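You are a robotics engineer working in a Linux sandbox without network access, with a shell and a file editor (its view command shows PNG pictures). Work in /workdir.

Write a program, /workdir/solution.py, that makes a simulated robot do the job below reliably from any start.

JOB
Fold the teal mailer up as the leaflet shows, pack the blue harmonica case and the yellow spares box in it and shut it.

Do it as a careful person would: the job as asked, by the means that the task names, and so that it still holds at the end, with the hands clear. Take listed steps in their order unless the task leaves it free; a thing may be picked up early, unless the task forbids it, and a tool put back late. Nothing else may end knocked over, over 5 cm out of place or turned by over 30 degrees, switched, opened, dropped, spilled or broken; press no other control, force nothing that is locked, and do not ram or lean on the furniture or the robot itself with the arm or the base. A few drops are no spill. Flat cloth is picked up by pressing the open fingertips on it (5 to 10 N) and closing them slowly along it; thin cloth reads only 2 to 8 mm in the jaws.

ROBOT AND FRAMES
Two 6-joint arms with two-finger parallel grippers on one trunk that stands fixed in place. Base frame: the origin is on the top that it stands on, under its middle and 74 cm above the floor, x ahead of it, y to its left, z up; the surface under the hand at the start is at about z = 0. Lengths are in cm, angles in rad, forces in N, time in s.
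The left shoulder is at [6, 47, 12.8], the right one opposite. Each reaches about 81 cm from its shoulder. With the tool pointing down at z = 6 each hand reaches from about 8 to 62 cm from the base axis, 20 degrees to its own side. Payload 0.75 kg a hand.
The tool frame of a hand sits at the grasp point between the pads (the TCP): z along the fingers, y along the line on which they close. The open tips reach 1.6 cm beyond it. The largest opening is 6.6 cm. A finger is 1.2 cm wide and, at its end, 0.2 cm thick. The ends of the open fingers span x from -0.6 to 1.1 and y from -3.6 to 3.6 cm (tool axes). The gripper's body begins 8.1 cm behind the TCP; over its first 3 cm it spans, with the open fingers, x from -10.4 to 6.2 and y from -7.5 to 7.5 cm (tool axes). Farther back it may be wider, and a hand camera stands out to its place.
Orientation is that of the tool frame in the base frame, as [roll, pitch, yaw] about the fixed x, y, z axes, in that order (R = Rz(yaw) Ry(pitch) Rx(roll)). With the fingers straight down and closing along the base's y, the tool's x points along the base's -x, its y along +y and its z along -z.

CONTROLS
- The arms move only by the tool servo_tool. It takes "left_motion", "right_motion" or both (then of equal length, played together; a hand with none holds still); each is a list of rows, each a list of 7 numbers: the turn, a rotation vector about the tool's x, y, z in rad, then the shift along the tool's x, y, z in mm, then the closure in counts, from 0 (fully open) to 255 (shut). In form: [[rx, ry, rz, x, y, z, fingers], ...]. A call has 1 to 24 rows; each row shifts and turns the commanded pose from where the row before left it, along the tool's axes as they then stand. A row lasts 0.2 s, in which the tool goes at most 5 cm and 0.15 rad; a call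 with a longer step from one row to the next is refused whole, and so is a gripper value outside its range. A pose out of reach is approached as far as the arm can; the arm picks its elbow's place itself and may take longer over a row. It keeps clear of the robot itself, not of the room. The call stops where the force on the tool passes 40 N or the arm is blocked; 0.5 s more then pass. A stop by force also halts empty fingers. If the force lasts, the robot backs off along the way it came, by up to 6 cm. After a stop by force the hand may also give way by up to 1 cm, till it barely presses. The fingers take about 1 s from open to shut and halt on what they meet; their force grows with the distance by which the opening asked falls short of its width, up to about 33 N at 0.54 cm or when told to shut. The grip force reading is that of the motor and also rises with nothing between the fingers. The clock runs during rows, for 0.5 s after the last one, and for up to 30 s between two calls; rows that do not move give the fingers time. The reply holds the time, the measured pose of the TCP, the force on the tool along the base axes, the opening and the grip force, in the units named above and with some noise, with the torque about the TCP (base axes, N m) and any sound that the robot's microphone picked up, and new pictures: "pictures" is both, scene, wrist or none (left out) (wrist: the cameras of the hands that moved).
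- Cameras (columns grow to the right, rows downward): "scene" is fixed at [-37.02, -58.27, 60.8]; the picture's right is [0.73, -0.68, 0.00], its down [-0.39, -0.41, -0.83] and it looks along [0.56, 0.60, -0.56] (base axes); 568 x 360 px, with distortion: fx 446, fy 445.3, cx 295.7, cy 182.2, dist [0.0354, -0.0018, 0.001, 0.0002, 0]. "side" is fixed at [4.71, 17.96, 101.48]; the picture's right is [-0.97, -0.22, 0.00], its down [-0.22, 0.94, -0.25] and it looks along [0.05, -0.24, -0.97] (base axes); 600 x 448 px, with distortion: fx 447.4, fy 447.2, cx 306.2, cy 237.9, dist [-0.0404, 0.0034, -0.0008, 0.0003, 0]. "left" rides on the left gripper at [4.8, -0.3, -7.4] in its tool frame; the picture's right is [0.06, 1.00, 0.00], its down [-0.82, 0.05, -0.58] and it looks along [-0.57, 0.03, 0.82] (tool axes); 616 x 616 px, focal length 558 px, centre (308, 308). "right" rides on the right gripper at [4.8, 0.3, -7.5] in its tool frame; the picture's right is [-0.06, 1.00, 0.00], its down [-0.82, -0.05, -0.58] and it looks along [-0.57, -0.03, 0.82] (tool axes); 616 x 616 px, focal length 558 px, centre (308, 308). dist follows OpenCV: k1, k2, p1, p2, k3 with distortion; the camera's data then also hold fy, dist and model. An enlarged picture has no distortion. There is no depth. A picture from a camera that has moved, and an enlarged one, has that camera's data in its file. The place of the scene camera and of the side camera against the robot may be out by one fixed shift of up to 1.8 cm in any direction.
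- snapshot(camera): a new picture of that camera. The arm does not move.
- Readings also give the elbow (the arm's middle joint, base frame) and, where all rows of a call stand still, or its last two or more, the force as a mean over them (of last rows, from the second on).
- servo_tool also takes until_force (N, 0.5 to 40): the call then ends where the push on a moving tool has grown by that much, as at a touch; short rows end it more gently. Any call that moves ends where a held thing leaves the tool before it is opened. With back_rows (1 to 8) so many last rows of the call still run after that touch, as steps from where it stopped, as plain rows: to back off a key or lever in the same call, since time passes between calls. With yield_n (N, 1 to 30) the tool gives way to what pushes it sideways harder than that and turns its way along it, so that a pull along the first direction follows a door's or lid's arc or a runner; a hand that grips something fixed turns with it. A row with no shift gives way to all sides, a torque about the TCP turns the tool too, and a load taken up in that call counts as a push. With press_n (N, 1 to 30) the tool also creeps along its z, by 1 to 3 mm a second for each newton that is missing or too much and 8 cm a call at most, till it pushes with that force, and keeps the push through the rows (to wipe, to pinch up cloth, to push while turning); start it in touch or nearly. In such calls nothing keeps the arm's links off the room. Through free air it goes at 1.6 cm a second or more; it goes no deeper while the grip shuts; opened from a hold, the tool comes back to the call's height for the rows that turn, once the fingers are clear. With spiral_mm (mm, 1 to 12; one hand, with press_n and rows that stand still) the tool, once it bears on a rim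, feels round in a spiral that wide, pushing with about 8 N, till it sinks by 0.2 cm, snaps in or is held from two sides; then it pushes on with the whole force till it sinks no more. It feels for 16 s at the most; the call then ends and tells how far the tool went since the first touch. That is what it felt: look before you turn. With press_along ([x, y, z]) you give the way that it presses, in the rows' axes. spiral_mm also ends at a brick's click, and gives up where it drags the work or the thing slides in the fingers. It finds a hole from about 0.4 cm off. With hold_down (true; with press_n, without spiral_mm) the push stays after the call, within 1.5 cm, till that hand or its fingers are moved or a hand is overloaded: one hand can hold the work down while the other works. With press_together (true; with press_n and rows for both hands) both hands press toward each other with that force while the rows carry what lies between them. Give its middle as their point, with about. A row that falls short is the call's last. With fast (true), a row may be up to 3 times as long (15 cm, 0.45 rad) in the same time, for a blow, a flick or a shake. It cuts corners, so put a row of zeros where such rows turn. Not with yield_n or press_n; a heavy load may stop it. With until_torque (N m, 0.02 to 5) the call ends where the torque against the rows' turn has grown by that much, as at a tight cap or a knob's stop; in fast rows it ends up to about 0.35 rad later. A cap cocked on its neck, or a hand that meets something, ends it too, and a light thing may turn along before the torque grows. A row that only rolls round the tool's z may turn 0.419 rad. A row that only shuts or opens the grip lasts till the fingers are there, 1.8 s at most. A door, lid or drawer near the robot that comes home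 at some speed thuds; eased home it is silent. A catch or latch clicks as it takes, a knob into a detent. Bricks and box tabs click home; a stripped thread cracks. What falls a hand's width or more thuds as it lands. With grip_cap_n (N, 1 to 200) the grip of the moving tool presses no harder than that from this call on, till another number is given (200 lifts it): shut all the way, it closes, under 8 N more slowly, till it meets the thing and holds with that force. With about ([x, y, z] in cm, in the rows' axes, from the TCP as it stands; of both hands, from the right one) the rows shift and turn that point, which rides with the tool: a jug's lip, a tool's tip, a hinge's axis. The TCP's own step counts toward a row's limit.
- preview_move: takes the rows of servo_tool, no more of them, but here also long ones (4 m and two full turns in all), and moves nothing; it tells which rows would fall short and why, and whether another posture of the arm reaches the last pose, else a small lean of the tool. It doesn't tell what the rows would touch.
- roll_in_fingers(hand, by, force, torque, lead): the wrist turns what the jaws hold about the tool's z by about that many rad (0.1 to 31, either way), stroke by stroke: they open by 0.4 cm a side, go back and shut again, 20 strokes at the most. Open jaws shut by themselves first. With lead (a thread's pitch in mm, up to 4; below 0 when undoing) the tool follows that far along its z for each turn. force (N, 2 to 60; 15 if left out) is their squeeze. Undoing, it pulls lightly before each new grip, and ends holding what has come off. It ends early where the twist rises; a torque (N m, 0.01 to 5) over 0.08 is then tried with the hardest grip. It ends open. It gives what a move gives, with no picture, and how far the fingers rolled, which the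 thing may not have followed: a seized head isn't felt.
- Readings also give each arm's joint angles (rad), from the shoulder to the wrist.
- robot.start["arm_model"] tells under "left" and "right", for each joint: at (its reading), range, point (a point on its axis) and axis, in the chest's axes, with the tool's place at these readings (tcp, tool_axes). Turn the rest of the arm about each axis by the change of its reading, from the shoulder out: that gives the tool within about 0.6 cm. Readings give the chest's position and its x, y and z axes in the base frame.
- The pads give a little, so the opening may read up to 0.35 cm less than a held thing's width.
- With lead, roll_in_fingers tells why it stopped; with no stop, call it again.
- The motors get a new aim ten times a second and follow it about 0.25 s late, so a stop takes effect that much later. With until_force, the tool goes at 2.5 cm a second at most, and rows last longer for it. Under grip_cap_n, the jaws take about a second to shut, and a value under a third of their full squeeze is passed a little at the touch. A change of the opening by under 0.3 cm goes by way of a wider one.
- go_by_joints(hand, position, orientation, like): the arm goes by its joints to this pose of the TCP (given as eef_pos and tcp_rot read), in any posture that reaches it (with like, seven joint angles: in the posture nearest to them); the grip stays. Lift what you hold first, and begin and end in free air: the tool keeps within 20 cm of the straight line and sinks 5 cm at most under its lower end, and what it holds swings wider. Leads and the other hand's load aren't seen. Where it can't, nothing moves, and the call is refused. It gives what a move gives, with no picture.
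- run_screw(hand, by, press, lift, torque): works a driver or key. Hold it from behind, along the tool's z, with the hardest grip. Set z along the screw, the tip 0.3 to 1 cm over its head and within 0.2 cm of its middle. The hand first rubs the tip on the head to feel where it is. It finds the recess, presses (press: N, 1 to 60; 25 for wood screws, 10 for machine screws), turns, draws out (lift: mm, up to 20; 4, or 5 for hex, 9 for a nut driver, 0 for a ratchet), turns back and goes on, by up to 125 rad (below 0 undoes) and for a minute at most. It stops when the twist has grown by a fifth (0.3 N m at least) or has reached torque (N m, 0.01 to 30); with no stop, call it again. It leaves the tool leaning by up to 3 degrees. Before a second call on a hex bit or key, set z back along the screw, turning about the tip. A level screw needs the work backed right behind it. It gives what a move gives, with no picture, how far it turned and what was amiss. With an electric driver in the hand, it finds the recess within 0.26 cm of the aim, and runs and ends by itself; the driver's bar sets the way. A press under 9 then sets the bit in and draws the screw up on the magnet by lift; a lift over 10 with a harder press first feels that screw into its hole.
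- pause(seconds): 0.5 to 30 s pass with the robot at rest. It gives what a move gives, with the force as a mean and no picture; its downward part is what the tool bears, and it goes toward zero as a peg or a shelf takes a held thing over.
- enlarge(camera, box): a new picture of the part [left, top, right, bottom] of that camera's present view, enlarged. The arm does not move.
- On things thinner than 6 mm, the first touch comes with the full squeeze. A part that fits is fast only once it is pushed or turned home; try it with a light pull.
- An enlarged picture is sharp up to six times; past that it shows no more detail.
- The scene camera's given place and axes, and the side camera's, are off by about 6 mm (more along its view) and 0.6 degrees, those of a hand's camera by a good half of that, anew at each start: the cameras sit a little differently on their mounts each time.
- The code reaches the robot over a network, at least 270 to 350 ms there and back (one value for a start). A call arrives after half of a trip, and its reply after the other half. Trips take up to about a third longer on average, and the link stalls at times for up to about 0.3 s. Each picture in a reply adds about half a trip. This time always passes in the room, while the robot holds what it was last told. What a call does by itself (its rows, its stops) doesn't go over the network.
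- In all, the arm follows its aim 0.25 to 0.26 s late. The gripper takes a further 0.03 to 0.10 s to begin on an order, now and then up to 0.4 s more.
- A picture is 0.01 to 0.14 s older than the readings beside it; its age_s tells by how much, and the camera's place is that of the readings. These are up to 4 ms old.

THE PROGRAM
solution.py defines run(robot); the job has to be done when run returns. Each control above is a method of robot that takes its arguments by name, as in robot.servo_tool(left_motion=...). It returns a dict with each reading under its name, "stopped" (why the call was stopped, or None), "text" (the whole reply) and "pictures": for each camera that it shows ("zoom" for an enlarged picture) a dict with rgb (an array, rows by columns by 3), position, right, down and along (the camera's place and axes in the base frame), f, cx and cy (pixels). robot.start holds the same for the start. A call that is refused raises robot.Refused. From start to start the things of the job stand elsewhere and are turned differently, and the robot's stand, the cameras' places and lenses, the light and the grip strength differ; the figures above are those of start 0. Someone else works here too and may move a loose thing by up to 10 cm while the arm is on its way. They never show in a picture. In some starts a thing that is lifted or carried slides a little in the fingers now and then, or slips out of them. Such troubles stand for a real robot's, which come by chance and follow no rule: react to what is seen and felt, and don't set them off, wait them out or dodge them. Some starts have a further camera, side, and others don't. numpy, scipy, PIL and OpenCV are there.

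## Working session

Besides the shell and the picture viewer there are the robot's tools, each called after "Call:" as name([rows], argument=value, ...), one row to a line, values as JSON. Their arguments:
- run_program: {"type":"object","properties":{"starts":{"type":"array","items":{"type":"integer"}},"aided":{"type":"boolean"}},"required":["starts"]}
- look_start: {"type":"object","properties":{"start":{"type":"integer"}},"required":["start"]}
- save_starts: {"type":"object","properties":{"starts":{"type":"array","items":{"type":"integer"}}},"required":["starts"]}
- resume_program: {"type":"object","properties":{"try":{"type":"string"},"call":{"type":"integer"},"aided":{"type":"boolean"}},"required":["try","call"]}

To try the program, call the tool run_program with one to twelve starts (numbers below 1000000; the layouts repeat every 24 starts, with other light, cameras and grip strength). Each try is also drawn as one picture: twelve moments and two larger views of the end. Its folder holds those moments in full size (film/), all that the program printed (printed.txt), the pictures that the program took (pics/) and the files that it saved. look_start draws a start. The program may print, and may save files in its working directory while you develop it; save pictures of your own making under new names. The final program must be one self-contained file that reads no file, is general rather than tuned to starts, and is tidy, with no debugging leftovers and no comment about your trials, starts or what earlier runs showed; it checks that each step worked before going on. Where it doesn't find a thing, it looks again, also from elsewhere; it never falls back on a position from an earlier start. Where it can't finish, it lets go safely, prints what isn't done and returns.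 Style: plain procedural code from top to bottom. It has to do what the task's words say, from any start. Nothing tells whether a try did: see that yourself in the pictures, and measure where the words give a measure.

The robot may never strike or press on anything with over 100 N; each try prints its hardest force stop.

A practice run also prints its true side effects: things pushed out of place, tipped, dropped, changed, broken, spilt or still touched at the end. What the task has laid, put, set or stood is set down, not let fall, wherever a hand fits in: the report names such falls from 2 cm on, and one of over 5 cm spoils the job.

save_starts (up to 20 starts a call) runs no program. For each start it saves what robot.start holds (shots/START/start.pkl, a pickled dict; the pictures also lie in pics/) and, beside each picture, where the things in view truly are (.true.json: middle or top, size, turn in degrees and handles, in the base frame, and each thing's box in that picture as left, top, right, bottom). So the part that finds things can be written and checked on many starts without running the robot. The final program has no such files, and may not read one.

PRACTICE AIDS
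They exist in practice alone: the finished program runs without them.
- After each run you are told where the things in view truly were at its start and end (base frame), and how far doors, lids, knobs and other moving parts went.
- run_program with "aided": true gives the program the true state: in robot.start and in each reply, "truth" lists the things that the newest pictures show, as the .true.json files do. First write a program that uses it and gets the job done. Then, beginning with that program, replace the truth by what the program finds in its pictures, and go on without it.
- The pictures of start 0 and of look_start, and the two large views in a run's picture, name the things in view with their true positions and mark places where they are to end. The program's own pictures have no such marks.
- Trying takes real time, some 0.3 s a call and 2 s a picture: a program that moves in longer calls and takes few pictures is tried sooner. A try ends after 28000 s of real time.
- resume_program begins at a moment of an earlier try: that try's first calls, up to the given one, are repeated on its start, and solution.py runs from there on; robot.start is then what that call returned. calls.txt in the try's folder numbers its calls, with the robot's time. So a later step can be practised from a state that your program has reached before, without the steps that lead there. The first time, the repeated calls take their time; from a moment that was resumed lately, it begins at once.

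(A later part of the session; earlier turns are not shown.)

View /workdir/runs/069_start159/film.png

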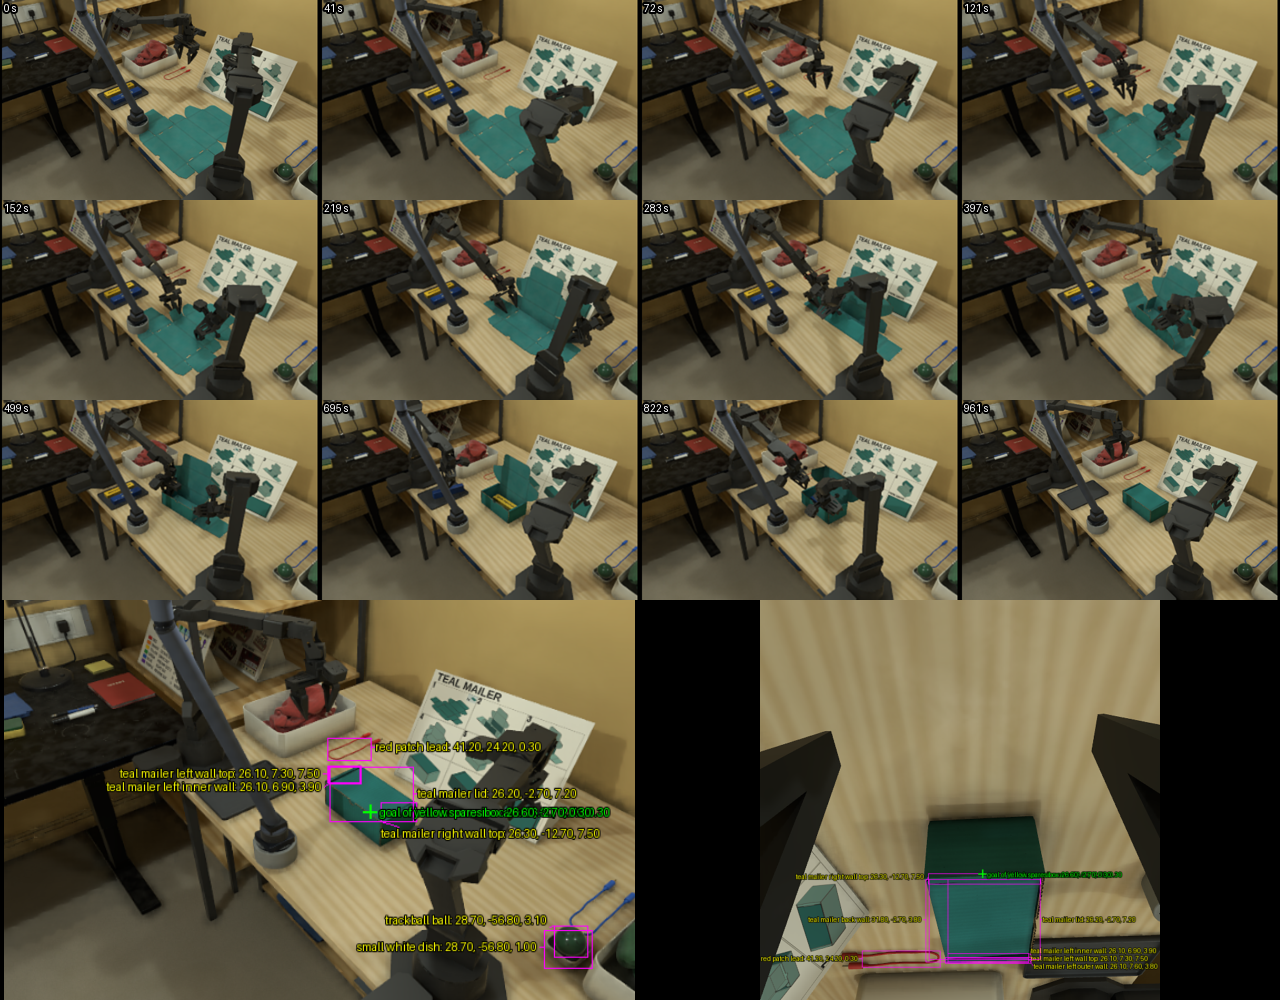

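```bash
cd /workdir && cmp solution.py dev/solution_069.py && echo same; ls runs/069_start159/pics | grep png | tr '\n' ' '; echo; cat src/h_pack.py; cat mont.py | head -30
```

```text
same
000_left.png 000_right.png 000_scene.png 000_side.png 006_zoom.png 008_zoom.png 012_right.png 015_right.png 017_right.png 020_right.png 022_right.png 025_right.png 032_left.png 035_left.png 037_left.png 040_left.png 042_left.png 045_left.png 047_zoom.png 048_right.png 049_left.png 050_zoom.png 053_zoom.png 054_right.png 055_left.png 056_zoom.png 062_zoom.png 063_right.png 064_left.png 065_zoom.png 078_zoom.png 079_right.png 080_left.png 081_zoom.png 109_zoom.png 110_right.png 111_left.png 112_zoom.png 125_zoom.png 126_right.png 127_left.png 128_zoom.png 138_zoom.png 139_right.png 141_left.png 142_zoom.png 156_zoom.png 157_right.png 158_left.png 160_zoom.png 177_zoom.png 178_right.png 179_left.png 180_zoom.png 189_zoom.png 190_right.png 191_left.png 192_zoom.png 194_zoom.png 195_right.png 196_left.png 197_zoom.png 210_zoom.png 211_right.png 212_left.png 213_zoom.png 230_zoom.png 231_right.png 232_left.png 233_zoom.png 239_zoom.png 240_right.png 241_left.png 242_zoom.png 251_zoom.png 252_right.png 253_left.png 254_zoom.png 269_zoom.png 270_right.png 271_left.png 272_zoom.png 274_zoom.png 275_right.png 276_left.png 277_zoom.png 281_zoom.png 282_right.png 283_left.png 284_zoom.png 297_zoom.png 298_right.png 299_left.png 300_zoom.png 316_zoom.png 317_right.png 318_left.png 319_zoom.png 321_zoom.png 322_right.png 323_left.png 324_zoom.png 334_zoom.png 335_right.png 336_left.png 337_zoom.png 346_zoom.png 347_right.png 348_left.png 349_zoom.png 352_zoom.png 353_right.png 354_left.png 355_zoom.png 358_zoom.png 359_right.png 360_left.png 361_zoom.png 366_zoom.png 367_right.png 369_left.png 370_zoom.png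 371_left.png 388_zoom.png 389_right.png 390_left.png 391_zoom.png 394_zoom.png 395_right.png 396_left.png 397_zoom.png 401_zoom.png 402_right.png 403_left.png 404_zoom.png 411_zoom.png 412_right.png 413_left.png 414_zoom.png 418_zoom.png 419_right.png 420_left.png 421_zoom.png 427_zoom.png 428_right.png 429_left.png 430_zoom.png 431_left.png 447_zoom.png 448_right.png 449_left.png 450_zoom.png 455_zoom.png 456_right.png 457_left.png 458_zoom.png 464_zoom.png 465_right.png 466_left.png 467_zoom.png 476_zoom.png 477_right.png 478_left.png 479_zoom.png 488_zoom.png 489_right.png 490_left.png 491_zoom.png 494_zoom.png 495_right.png 496_left.png 497_zoom.png 511_zoom.png 512_right.png 513_left.png 514_zoom.png 520_zoom.png 521_right.png 522_left.png 523_zoom.png 533_zoom.png 534_right.png 535_left.png 536_zoom.png 541_zoom.png 542_right.png 543_left.png 544_zoom.png 557_zoom.png 558_right.png 559_left.png 560_zoom.png 


# ---------------------------------------------------------------- packing

# Size, and where it goes in the mailer: u, and how far the tool tips forward there to stay clear of the lid.
GOODS = {'yellow spares box': (vec(16.8, 3.8, 1.8), 3.15, 22), 'blue harmonica case': (vec(17, 4, 2.8), -1.1, 0)}
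CUBE = np.array([np.roll([(a, b, c) for a, b in oblong(-0.5, 0.5, -0.5, 0.5)], axis, 1)
                 for axis in range(3) for c in (-0.5, 0.5)]) + (0, 0, 0.5)


def colour_of(name, view):
    r, g, b = cv2.GaussianBlur(view['rgb'].astype(np.float32), (0, 0), 1).transpose(2, 0, 1)
    if name.startswith('yellow'):
        return (g - b > 0.42 * (g + b + 15)) & (r > g) & (r < 1.7 * g)
    return (b - r > 0.12 * (b + r + 15)) & (b > 1.15 * g)


def goods_faces(name, place):
    B, origin = box_frame(place)
    return list(origin + (0, 0, 0.35) + CUBE * GOODS[name][0] @ B.T)


def fit_goods(name, views, guesses):
    """The place (x, y, heading) at which the thing covers most of its colour, and how much that is, in square cm."""
    middle, rims, votes = vec(*guesses[0][:2], 1.5), card_rims(KNOWN), []
    for view in views:
        hiding = [p for p, _, normal in rims if (normal @ (view['position'] - p[0])) * (normal @ (middle - p[0])) < 0]
        against = (0.2 + 0.8 * (view['teal'] | view['bare'])) * (1 - cover(view, KNOWN, hiding, 1))
        pixel = 2 * np.linalg.norm(view['position'] - middle) / view['f']
        weight = pixel ** 2 * (1 if view['camera'] in HANDS else 0.3)
        votes.append(weight * cv2.resize(np.where(colour_of(name, view), 1, -against), None, None, 0.5, 0.5, cv2.INTER_AREA))
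    scale = vec(1, 1, 8)
    score = lambda x: sum(np.sum(vote * cover(view, KNOWN, goods_faces(name, x * scale), 2)) for view, vote in zip(views, votes))
    x, area = climb(score, max((guess / scale for guess in guesses), key=score), (2, 1, 0.5, 0.2, 0.1, 0.05))
    return x * scale, area


def search_goods(robot, name):
    """Look over the whole bench, with the left hand's camera from one side after the other."""
    for spot, azimuth in (((9, 22), 60), ((18, 15), 30), ((20, 0), 90)):
        travel(robot, 'left', aim_camera('left', vec(*spot, 0), lean(azimuth, 105, -45), 33))
        views = all_views(robot, BENCH)
        seen = sum(pixels_of(colour_of(name, view), project(view, KNOWN, BENCH + (0, 0, 2.5))[0]) for view in views)
        crowd = ndimage.gaussian_filter(seen.reshape(len(set(BENCH[:, 0])), -1), 3, mode='constant')
        place, area = fit_goods(name, views, [BENCH[crowd.argmax()] + (0, 0, a) for a in range(0, 180, 15)])
        if area > 20:
            return place
    raise Failed(f'the {name} is not to be seen')


def goods_grip(name, place, tilt, cant, along, up, opening):
    """The left hand across the thing: tipped along its length, canted about it, and that far from its middle.

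    Near the arm's own foot the hand also leans away as it rises, which keeps the elbow off the shelves."""
    (B, origin), (_, breadth, height) = box_frame(place), GOODS[name][0]
    R = turn_x(up * np.interp(place[1], (20, 26), (0, 0.042))) @ B @ turn_x(np.radians(cant)) @ lean(0, 90 - tilt, 0)
    z = max(0.6, height - 1.6 - abs(cant) / 50, 0.2 + max(opening, breadth) / 2 * sind(abs(cant)))
    return origin + B @ (along, 0, 0.4 + z + up) - 0.35 * R[:, 0], R, opening, np.zeros(3)


def choose_grip(robot, name, place):
    """The most upright grip that has room and is in reach with a little to spare; by an end only if need be."""
    steep = 7 * GOODS[name][0][2]
    grips = [(place + (0, 0, a), tilt + 2 * along, cant, along) for a in (0, 180) for tilt in (0, -12, 12)
             for along in (0, -6.5, 6.5) for cant in ((0, -steep, steep) if along else (0, -8, 8))]
    gaps = clearances('left', [goods_grip(name, *grip, 5, OPEN) for grip in grips])
    costs = [abs(tilt - 2) / 40 + abs(cant) / 12 + abs(along) / 4 for _, tilt, cant, along in grips] - np.minimum(gaps, 1.6)
    for place, *way in [grips[k] for k in np.argsort(costs)]:
        if in_reach(robot, 'left', [goods_grip(name, place + (0, 0.5, 0), *way, up, OPEN) for up in (5, 0)]):
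            return place, *way
    raise Failed(f'the {name} is out of reach')


def pick_goods(robot, name, place):
    """Gives the tool's tilt on the thing, or None if it is not in the fingers.

    A thing too near the arm's own foot is only drawn away from it, by one end."""
    for _ in range(4):
        place, tilt, cant, along = choose_grip(robot, name, place)
        travel(robot, 'left', goods_grip(name, place, tilt, cant, along, 5, OPEN))
        before, (place, area) = place, fit_goods(name, all_views(robot, np.vstack(goods_faces(name, place))), [place])
        if area < 15:
            return None
        if np.all(np.abs(place - before) < (1, 1, 8)):
            break
    grip = lambda up, opening: goods_grip(name, place, tilt, cant, along, up, opening)
    move(robot, {'left': [grip(3, 6), grip(0, 6)]}, speed=6)
    settle(robot, 'left', within=0.2)
    move(robot, {'left': [grip(0, 0)] * 4})
    LAST['carrying'] = 1.4 < width('left') < 4.4 and not along
    lifting = [grip(5, 0), (vec(14, 17, 13), *grip(0, 0)[1:])]
    if LAST['carrying'] and move(robot, {'left': lifting}, speed=12) and width('left') > 1.4:
        return tilt
    LAST['carrying'] = False
    if along:
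        move(robot, {'left': [shifted('left', (0, -4.5, 0.2))]}, speed=4)
    move(robot, {'left': [shifted('left', opening=5.5)] * 4 + [shifted('left', (0, 0, 5), 5.5)]})
    return None


def lies_inside(place):
    B, origin = box_frame()
    return np.all(np.abs((place - origin)[:2] @ B[:2, :2]) < (4.5, 2))


def tilt_in_fingers(name, view, tilt):
    """The tool's tilt on the held thing, from its outline in the hand's camera: it may have turned between the pads."""
    (_, breadth, height), (tip, R) = GOODS[name][0], forward('left', view['q'])[:2]
    top = np.array([(*corner, min(height - 0.6, 1.6)) for corner in oblong(-8, 5, -breadth / 2, breadth / 2)])
    coloured = colour_of(name, view)
    votes = np.where(coloured, 1, -0.5) * (coloured.mean(axis=1) > 0.14)[:, None]
    face = lambda x: tip + (top + (0, *x[1:])) @ lean(0, 90 - tilt - 8 * x[0], 0) @ R.T
    score = lambda x: np.sum(votes * cover(view, KNOWN, [face(x)], 1)) - 100 * x @ x
    turned = 8 * climb(score, np.zeros(3), (1, 0.5, 0.2, 0.1, 0.04), np.vstack([np.eye(3), (1, 0, 0.25), (1, 0, -0.25)]))[0][0]
    return np.clip(tilt + turned, -12, 20) if abs(turned) > 6 else tilt


def stow_goods(robot, name, tilt):
    """Lay the thing midway between the side walls, to leave room for the wings: it touches one and comes back by its play."""
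    (length, breadth, height), u, tip_over = GOODS[name]
    held_at = max(0.6, height - 1.6)
    down = CARD + held_at * cosd(tip_over) + breadth / 2 * sind(tip_over)
    inside = lambda u, z, a, opening=0: aim_at((u, 0, z), turn_y(-np.radians(a)) @ lean(90, 90 - tilt, 0), opening)
    if not move(robot, {'left': [aim_at((-5, 8, 13), lean(90, 90 - tilt, 0))]}, by_joints=True):
        return False
    look(robot)
    tilt = tilt_in_fingers(name, take_view(robot, 'left', None), tilt)
    move(robot, {'left': [aim_at((-4, 4, 13), lean(90, 90 - tilt, 0)), inside(-2.8, 11, 0)]})
    settle(robot, 'left', within=0.2)
    entry = -2.2 + 0.14 * tip_over, 7, tip_over
    lowering = [inside(*entry)] + [inside(u - 0.4, down + z, tip_over) for z in (1.5, 0.8, 0.3, 1.5)]
    if width('left') < 1.4 or not move(robot, {'left': lowering}, speed=6):
        return False
    for aside in (-1.9, INNER_V - length / 2 - 0.1):
        KNOWN['place'] = KNOWN['place'] + aside * box_frame()[0][:, 1]
        move(robot, {'left': [inside(u - 0.4, down + 1.5, tip_over)]}, speed=3)
        settle(robot, 'left')
    move(robot, {'left': [inside(u, down, tip_over)]}, speed=3)
    settle(robot, 'left', within=0.3)
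    move(robot, {'left': [inside(u - 0.01 * tip_over, down, tip_over, breadth + 0.6)] * 4})
    move(robot, {'left': [inside(*entry, breadth + 0.6), inside(-2.8, 10, 0, breadth + 0.6), inside(-2.8, 13, 0, OPEN)]}, speed=8)
    look(robot)
    B, origin = box_frame()
    place, area = fit_goods(name, LAST['views'], [origin + B @ (u, 0, 0) + (0, 0, KNOWN['place'][2] + 90)])
    return area > 10 and lies_inside(place)


def pack_one(robot, name):
    for _ in range(6):
        place = search_goods(robot, name)
        if lies_inside(place):
            return
        tilt = pick_goods(robot, name, place)
        stowed = tilt is not None and stow_goods(robot, name, tilt)
        LAST['carrying'] = False
        if stowed:
            return
    raise Failed(f'the {name} does not get into the mailer')


def pack_goods(robot):
    for name in GOODS:
        pack_one(robot, name)
import sys
from PIL import Image, ImageDraw
def mont(files,out,cols=3,w=600):
    ims=[Image.open(f).convert('RGB') if isinstance(f,str) else Image.fromarray(f) for f in files]
    ims=[im.resize((w,int(im.size[1]*w/im.size[0])),Image.LANCZOS) for im in ims]
    h=max(im.size[1] for im in ims); rows=(len(ims)+cols-1)//cols
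    M=Image.new('RGB',(w*cols,h*rows))
    for i,im in enumerate(ims):
        if isinstance(files[i],str): ImageDraw.Draw(im).text((3,3),files[i].split('/')[-1][:-4],fill=(255,0,255))
        M.paste(im,((i%cols)*w,(i//cols)*h))
    M.save(out)
if __name__=='__main__':
    mont(sys.argv[4:],sys.argv[1],int(sys.argv[2]),int(sys.argv[3]))
```

```bash
cd /workdir && P=runs/069_start159/pics; python3 mont.py v/a.png 4 400 $P/390_left.png $P/420_left.png $P/431_left.png $P/447_zoom.png $P/449_left.png $P/450_zoom.png $P/457_left.png $P/458_zoom.png; awk '$1>=385 && $1<=412' runs/069_start159/calls.txt | tr '\n' ';'
```

```text
385 711.7 s snapshot;386 713.6 s servo_tool;387 714.8 s servo_tool;388 716.3 s servo_tool;389 717.3 s go_by_joints;390 720.1 s servo_tool;391 721.8 s servo_tool;392 723.0 s servo_tool;393 724.2 s servo_tool;394 725.5 s servo_tool;395 726.9 s servo_tool;396 728.0 s go_by_joints;397 729.3 s servo_tool;398 731.3 s servo_tool;399 733.8 s servo_tool;400 734.1 s enlarge;401 734.6 s snapshot;402 735.2 s snapshot;403 735.7 s enlarge;404 743.3 s servo_tool;405 747.1 s servo_tool;406 748.2 s go_by_joints;407 752.2 s servo_tool;408 752.6 s enlarge;409 753.0 s snapshot;410 753.5 s snapshot;411 754.0 s enlarge;412 756.4 s servo_tool;
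```

View /workdir/v/a.png

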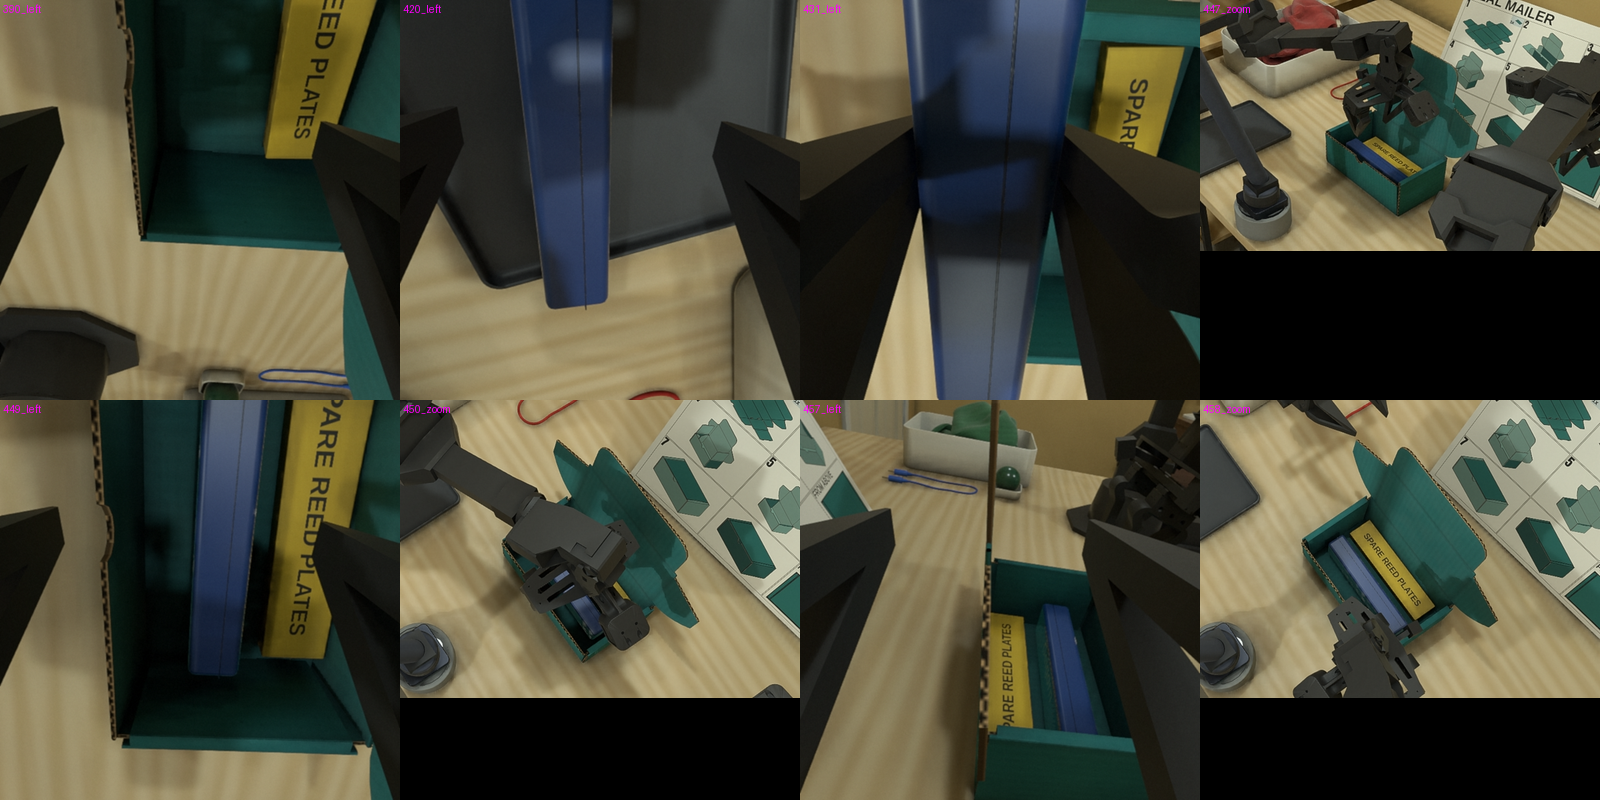

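```bash
cd /workdir && P=runs/069_start159/pics; python3 mont.py v/a.png 4 400 $P/348_left.png $P/360_left.png $P/396_left.png $P/403_left.png $P/404_zoom.png $P/413_left.png $P/414_zoom.png $P/421_zoom.png; awk '$1>=355 && $1<=385' runs/069_start159/calls.txt | tr '\n' ';'; cat src/c_arm.py
```

```text
355 667.6 s servo_tool;356 668.0 s enlarge;357 668.5 s snapshot;358 669.0 s snapshot;359 669.4 s enlarge;360 671.5 s servo_tool;361 673.6 s servo_tool;362 676.1 s servo_tool;363 679.8 s servo_tool;364 685.5 s servo_tool;365 686.7 s servo_tool;366 687.1 s enlarge;367 687.6 s snapshot;368 688.1 s snapshot;369 688.6 s enlarge;370 689.2 s preview_move;371 694.8 s servo_tool;372 695.1 s enlarge;373 695.6 s snapshot;374 696.2 s snapshot;375 696.7 s enlarge;376 698.7 s servo_tool;377 700.0 s servo_tool;378 702.2 s servo_tool;379 704.7 s servo_tool;380 708.4 s servo_tool;381 708.7 s enlarge;382 709.2 s snapshot;383 709.7 s snapshot;384 710.3 s enlarge;385 711.7 s snapshot;
# ---------------------------------------------------------------- the arms

TIP, OPEN = 1.6, 6.6
SHOULDER = {hand: np.array([6, 47 * s, 12.8]) for hand, s in SIDE.items()}
UPPER_ARM, ELBOW_KINK, FOREARM, HAND = np.hypot(30, 6), np.arctan2(6, 30), 30.0, 21.6
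LOW = np.array([-3.054, -1.815, 0.035, -3.054, -1.832, -3.054])
HIGH = np.array([3.054, 1.221, 3.106, 3.054, 2.199, 3.054])
SLACK = np.array([2.5, 17, 7, 3.5, 4, 3.5]) / 1000
STIFFNESS = np.array([145, 200, 330, 100, 133, 30]) * 100.0
AS_READ = np.zeros(9)
ARM = {hand: {} for hand in HANDS}
LAST = {}


def forward(hand, q, error=None):
    """Fingertips, tool axes, and a point on and the axis of each joint, as they truly are at those readings."""
    error = KNOWN[hand + ' arm'] if error is None else error
    m, q, shoulder = -SIDE[hand], q + error[:6], SHOULDER[hand] + error[6:]
    base = turn_z(m * q[0])
    upper = base @ turn_y(q[1])
    elbow = shoulder + upper @ [6, 0, 30]
    fore = upper @ turn_y(q[2] - np.pi / 2)
    wrist = elbow + FOREARM * fore[:, 0]
    rolled = fore @ turn_x(m * q[3])
    bent = rolled @ turn_y(q[4])
    R = bent @ turn_x(m * q[5]) @ turn_y(np.pi / 2)
    points = [shoulder, shoulder, elbow, wrist, wrist, wrist]
    axes = [m * base[:, 2], base[:, 1], base[:, 1], m * fore[:, 0], rolled[:, 1], m * bent[:, 0]]
    return wrist + HAND * R[:, 2], R, np.array(points), np.array(axes)


def inverse(hand, tip, R, near=None, error=None):
    """The joints' readings for that pose; of the two postures of the wrist the one nearer to `near`."""
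    error = KNOWN[hand + ' arm'] if error is None else error
    m, shoulder = -SIDE[hand], SHOULDER[hand] + error[6:]
    w = tip - HAND * R[:, 2] - shoulder
    d = min(np.linalg.norm(w), UPPER_ARM + FOREARM - 0.01)
    yaw = np.arctan2(w[1], w[0])
    rise = np.arccos((UPPER_ARM ** 2 + d * d - FOREARM ** 2) / (2 * UPPER_ARM * d))
    q1 = np.arctan2(np.hypot(w[0], w[1]), w[2]) - rise - ELBOW_KINK
    q2 = np.pi - np.arccos((UPPER_ARM ** 2 + FOREARM ** 2 - d * d) / (2 * UPPER_ARM * FOREARM)) + ELBOW_KINK
    M = (turn_z(yaw) @ turn_y(q1 + q2 - np.pi / 2)).T @ R @ turn_y(-np.pi / 2)
    both = [np.array([m * yaw, q1, q2, m * np.arctan2(s * M[1, 0], -s * M[2, 0]),
                      s * np.arccos(np.clip(M[0, 0], -1, 1)), m * np.arctan2(s * M[0, 1], s * M[0, 2])]) - error[:6]
            for s in (1, -1)]
    return both[0] if near is None else min(both, key=lambda q: np.abs(q - near).sum())


def read_joints(hand):
    R = Rotation.from_euler('xyz', LAST[hand + '_tcp_rot']).as_matrix()
    return inverse(hand, LAST[hand + '_eef_pos'] + TIP * R[:, 2], R, np.delete(LAST[hand + '_joint angles'], 2), AS_READ)


def hand_pose(hand):
    return forward(hand, read_joints(hand))[:2]


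def take_over(hand, opening):
    """Go on from where the arm is read to be."""
    arm, q = ARM[hand], read_joints(hand)
    arm.update(sent=forward(hand, q, AS_READ)[:2], q=q, aim=(*hand_pose(hand), opening, np.zeros(3)),
               lag=np.zeros(6), travel=np.zeros(6), trim=np.zeros(6), adrift=True)


def command_for(hand, aim):
    """The pose to ask for: the aim, led by as much as friction, sag and the wanted push will hold the arm back."""
    arm = ARM[hand]
    tip, R, _, push = aim
    q = inverse(hand, tip, R, arm['q'])
    step = q - arm['q']
    lag = np.clip(arm['lag'] + step / 0.002, -1, 1)
    travel = np.where(np.abs(lag) < 1, 0, arm['travel'] * (lag == arm['lag']) + np.abs(step))
    trim = arm['trim'] * np.exp(-np.abs(step).max() / 0.3) * np.clip(1 - np.abs(lag - arm['lag']), 0, 1)
    _, _, points, axes = forward(hand, q)
    strain = np.sum(axes * np.cross(tip - points, push), axis=1) / STIFFNESS
    arm.update(q=q, aim=aim, lag=lag, travel=travel, trim=trim)
    return forward(hand, q + SLACK * lag + trim + arm['sag'] + strain, AS_READ)[:2]


def anchor(robot, hand):
    """Rows are steps from the robot's own commanded pose, which a stop leaves unknown: give it a known one."""
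    arm, q = ARM[hand], read_joints(hand)
    tip, R = forward(hand, q + arm['sag'], AS_READ)[:2]
    try:
        LAST.update(robot.go_by_joints(hand=hand, position=(tip - TIP * R[:, 2]).tolist(), like=np.insert(q, 2, 0).tolist(),
                                       orientation=Rotation.from_matrix(R).as_euler('xyz').tolist()))
        arm.update(sent=(tip, R), adrift=bool(LAST['stopped']))
    except robot.Refused:
        pass


def step_between(pose0, pose1):
    (tip0, R0), (tip1, R1) = pose0, pose1
    return turn_between(R0, R1), R0.T @ (tip1 - TIP * R1[:, 2] - tip0 + TIP * R0[:, 2])


def in_reach(robot, hand, aims):
    poses = [ARM[hand]['sent']] + [forward(hand, inverse(hand, *aim[:2]), AS_READ)[:2] for aim in aims]
    rows = [[*swing.tolist(), *(10 * shift).tolist(), 0] for swing, shift in map(step_between, poses, poses[1:])]
    return 'fall short' not in robot.preview_move(**{hand + '_motion': rows})['text']


def rows_for(aims):
    """The rows that take the hands to their next aims: one, or as many as the step's length needs."""
    steps, rows = {}, {}
    for hand, aim in aims.items():
        before, ARM[hand]['sent'] = ARM[hand]['sent'], command_for(hand, aim)
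        steps[hand] = step_between(before, ARM[hand]['sent'])
    n = 1 + int(max(max(np.linalg.norm(a) / 0.148, np.linalg.norm(b) / 4.9) for a, b in steps.values()))
    for hand, (swing, shift) in steps.items():
        fingers = round(255 * (1 - aims[hand][2] / OPEN))
        rows[hand] = [[float(x) for x in (*(swing / n), *(turn(-swing * i / n) @ shift * 10 / n), fingers)]
                      for i in range(n)]
    return rows


def play(robot, tracks, **options):
    """Send each hand's aims, a row apart. False if a hand was stopped on the way."""
    rows, source = {hand: [] for hand in tracks}, []
    for hand in tracks:
        if ARM[hand]['adrift']:
            anchor(robot, hand)
    for k, aims in enumerate(zip(*tracks.values())):
        for hand, more in rows_for(dict(zip(tracks, aims))).items():
            rows[hand] += more
        source += [k] * len(more)
    for first in range(0, len(source), 24):
        LAST.update(robot.servo_tool(**{h + '_motion': r[first:first + 24] for h, r in rows.items()}, **options))
        text, stopped = LAST['text'], LAST['stopped']
        if stopped or 'out of reach' in text:
            row = re.search(r'stopped in row (\d+)', text)
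            k = source[min(first + (int(row[1]) if row else 24), len(source)) - 1]
            resting = {hand: ARM[hand]['aim'] for hand in HANDS if stopped and hand not in tracks}
            for hand, aim in {**resting, **{hand: track[k] for hand, track in tracks.items()}}.items():
                take_over(hand, aim[2])
            for hand, aim in resting.items():
                if np.any(aim[3]):
                    play(robot, {hand: [(*aim[:3], 0.7 * aim[3])] * 2})
            harmless = not stopped or any(f'({hand} hand)' in text for hand in resting) \
                or 'left the tool' in text and not LAST.get('carrying')
            return harmless and play(robot, {hand: track[k + 1:] for hand, track in tracks.items()}, **options)
    return True


def learn_sag(hand):
    """After a free move: note how far each joint that has moved well hangs behind."""
    arm = ARM[hand]
    miss = arm['q'] - read_joints(hand)
    gain = np.where(arm['travel'] > 0.015, [.3, .6, .4, .2, .3, .2], 0)
    arm['sag'] = np.clip(arm['sag'] + gain * miss, -0.02, 0.02)


def between(hand, start, q0, goal, by_joints):
    """The poses from one aim to the next, as a function of the share gone."""
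    q1 = inverse(hand, *goal[:2])
    swing = turn_between(start[1], goal[1])
    return lambda t: (start[0] + t * (goal[0] - start[0]),
                      forward(hand, q0 + t * (q1 - q0))[1] if by_joints else start[1] @ turn(t * swing),
                      goal[2], start[3] + t * (goal[3] - start[3]))


def move(robot, ways, speed=15, by_joints=False, **options):
    """Take each hand through its list of aims (tips, axes, opening, push), in step with the other hand."""
    tracks = {hand: [ARM[hand]['aim']] for hand in ways}
    for k in range(max(map(len, ways.values()))):
        paths, rows = {}, 1
        for hand, way in ways.items():
            start, goal = tracks[hand][-1], way[min(k, len(way) - 1)]
            paths[hand] = between(hand, start, inverse(hand, *start[:2]), goal, by_joints)
            axes = [paths[hand](t)[1] for t in np.linspace(0, 1, 9)]
            swing = 8 * max(np.linalg.norm(turn_between(a, b)) for a, b in zip(axes, axes[1:]))
            rows = max(rows, np.linalg.norm(goal[0] - start[0]) / (0.2 * speed), swing / 0.115)
        rows = int(np.ceil(rows - 1e-6))
        for hand in ways:
            tracks[hand] += [paths[hand](i / rows) for i in range(1, rows + 1)]
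    return play(robot, {hand: track[1:] for hand, track in tracks.items()}, **options)


def settle(robot, *hands, within=0.15):
    """Work off what the arms still miss their aims by."""
    for _ in range(3):
        off = [h for h in hands if np.linalg.norm(hand_pose(h)[0] - ARM[h]['aim'][0]) > within and LAST[h + '_ft_force'][2] < 16]
        if not off:
            return
        for hand in off:
            arm = ARM[hand]
            miss = arm['q'] - read_joints(hand)
            lag = np.where(np.abs(miss) > 0.002, np.sign(miss), arm['lag'])
            arm.update(trim=np.where(np.abs(lag - arm['lag']) < 0.5, arm['trim'] + 0.9 * miss, 0), lag=lag)
        play(robot, {hand: [ARM[hand]['aim']] * 2 for hand in off})


def bear_down(robot, hand, reading):
    """Press on the bench till the force reads that much; the joints' friction takes a third of it."""
    for _ in range(5):
        tip, R, opening, push = ARM[hand]['aim']
        missing = reading - LAST[hand + '_ft_force'][2]
        if abs(missing) < 3:
            return
        play(robot, {hand: [(tip, R, opening, push - (0, 0, min(missing, 12)))] * 2})


def aim_at(point, R, opening=0.0, push=(0, 0, 0), finger=0):
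    """An aim from figures in the mailer's axes; with `finger` (1 or -1) the point is that finger's tip."""
    B, origin = box_frame()
    return origin + B @ (point - R @ [0.3, finger * (opening / 2 + 0.1), 0]), B @ R, opening, B @ push


def carried(hand, place):
    """The aim that takes the mailer, as the hand now has hold of it, to that place."""
    tip, R, opening, push = ARM[hand]['aim']
    (B0, origin0), (B1, origin1) = box_frame(), box_frame(place)
    return origin1 + B1 @ B0.T @ (tip - origin0), B1 @ B0.T @ R, opening, push


def drawn_back(aim, length):
    return aim[0] - length * aim[1][:, 2], aim[1], aim[2], np.zeros(3)


def width(hand):
    return LAST[hand + '_width']


def shifted(hand, shift=(0, 0, 0), opening=None):
    """The hand's present aim, moved along the base's axes and without any push."""
    tip, R, now, _ = ARM[hand]['aim']
    return tip + shift, R, now if opening is None else opening, np.zeros(3)
```

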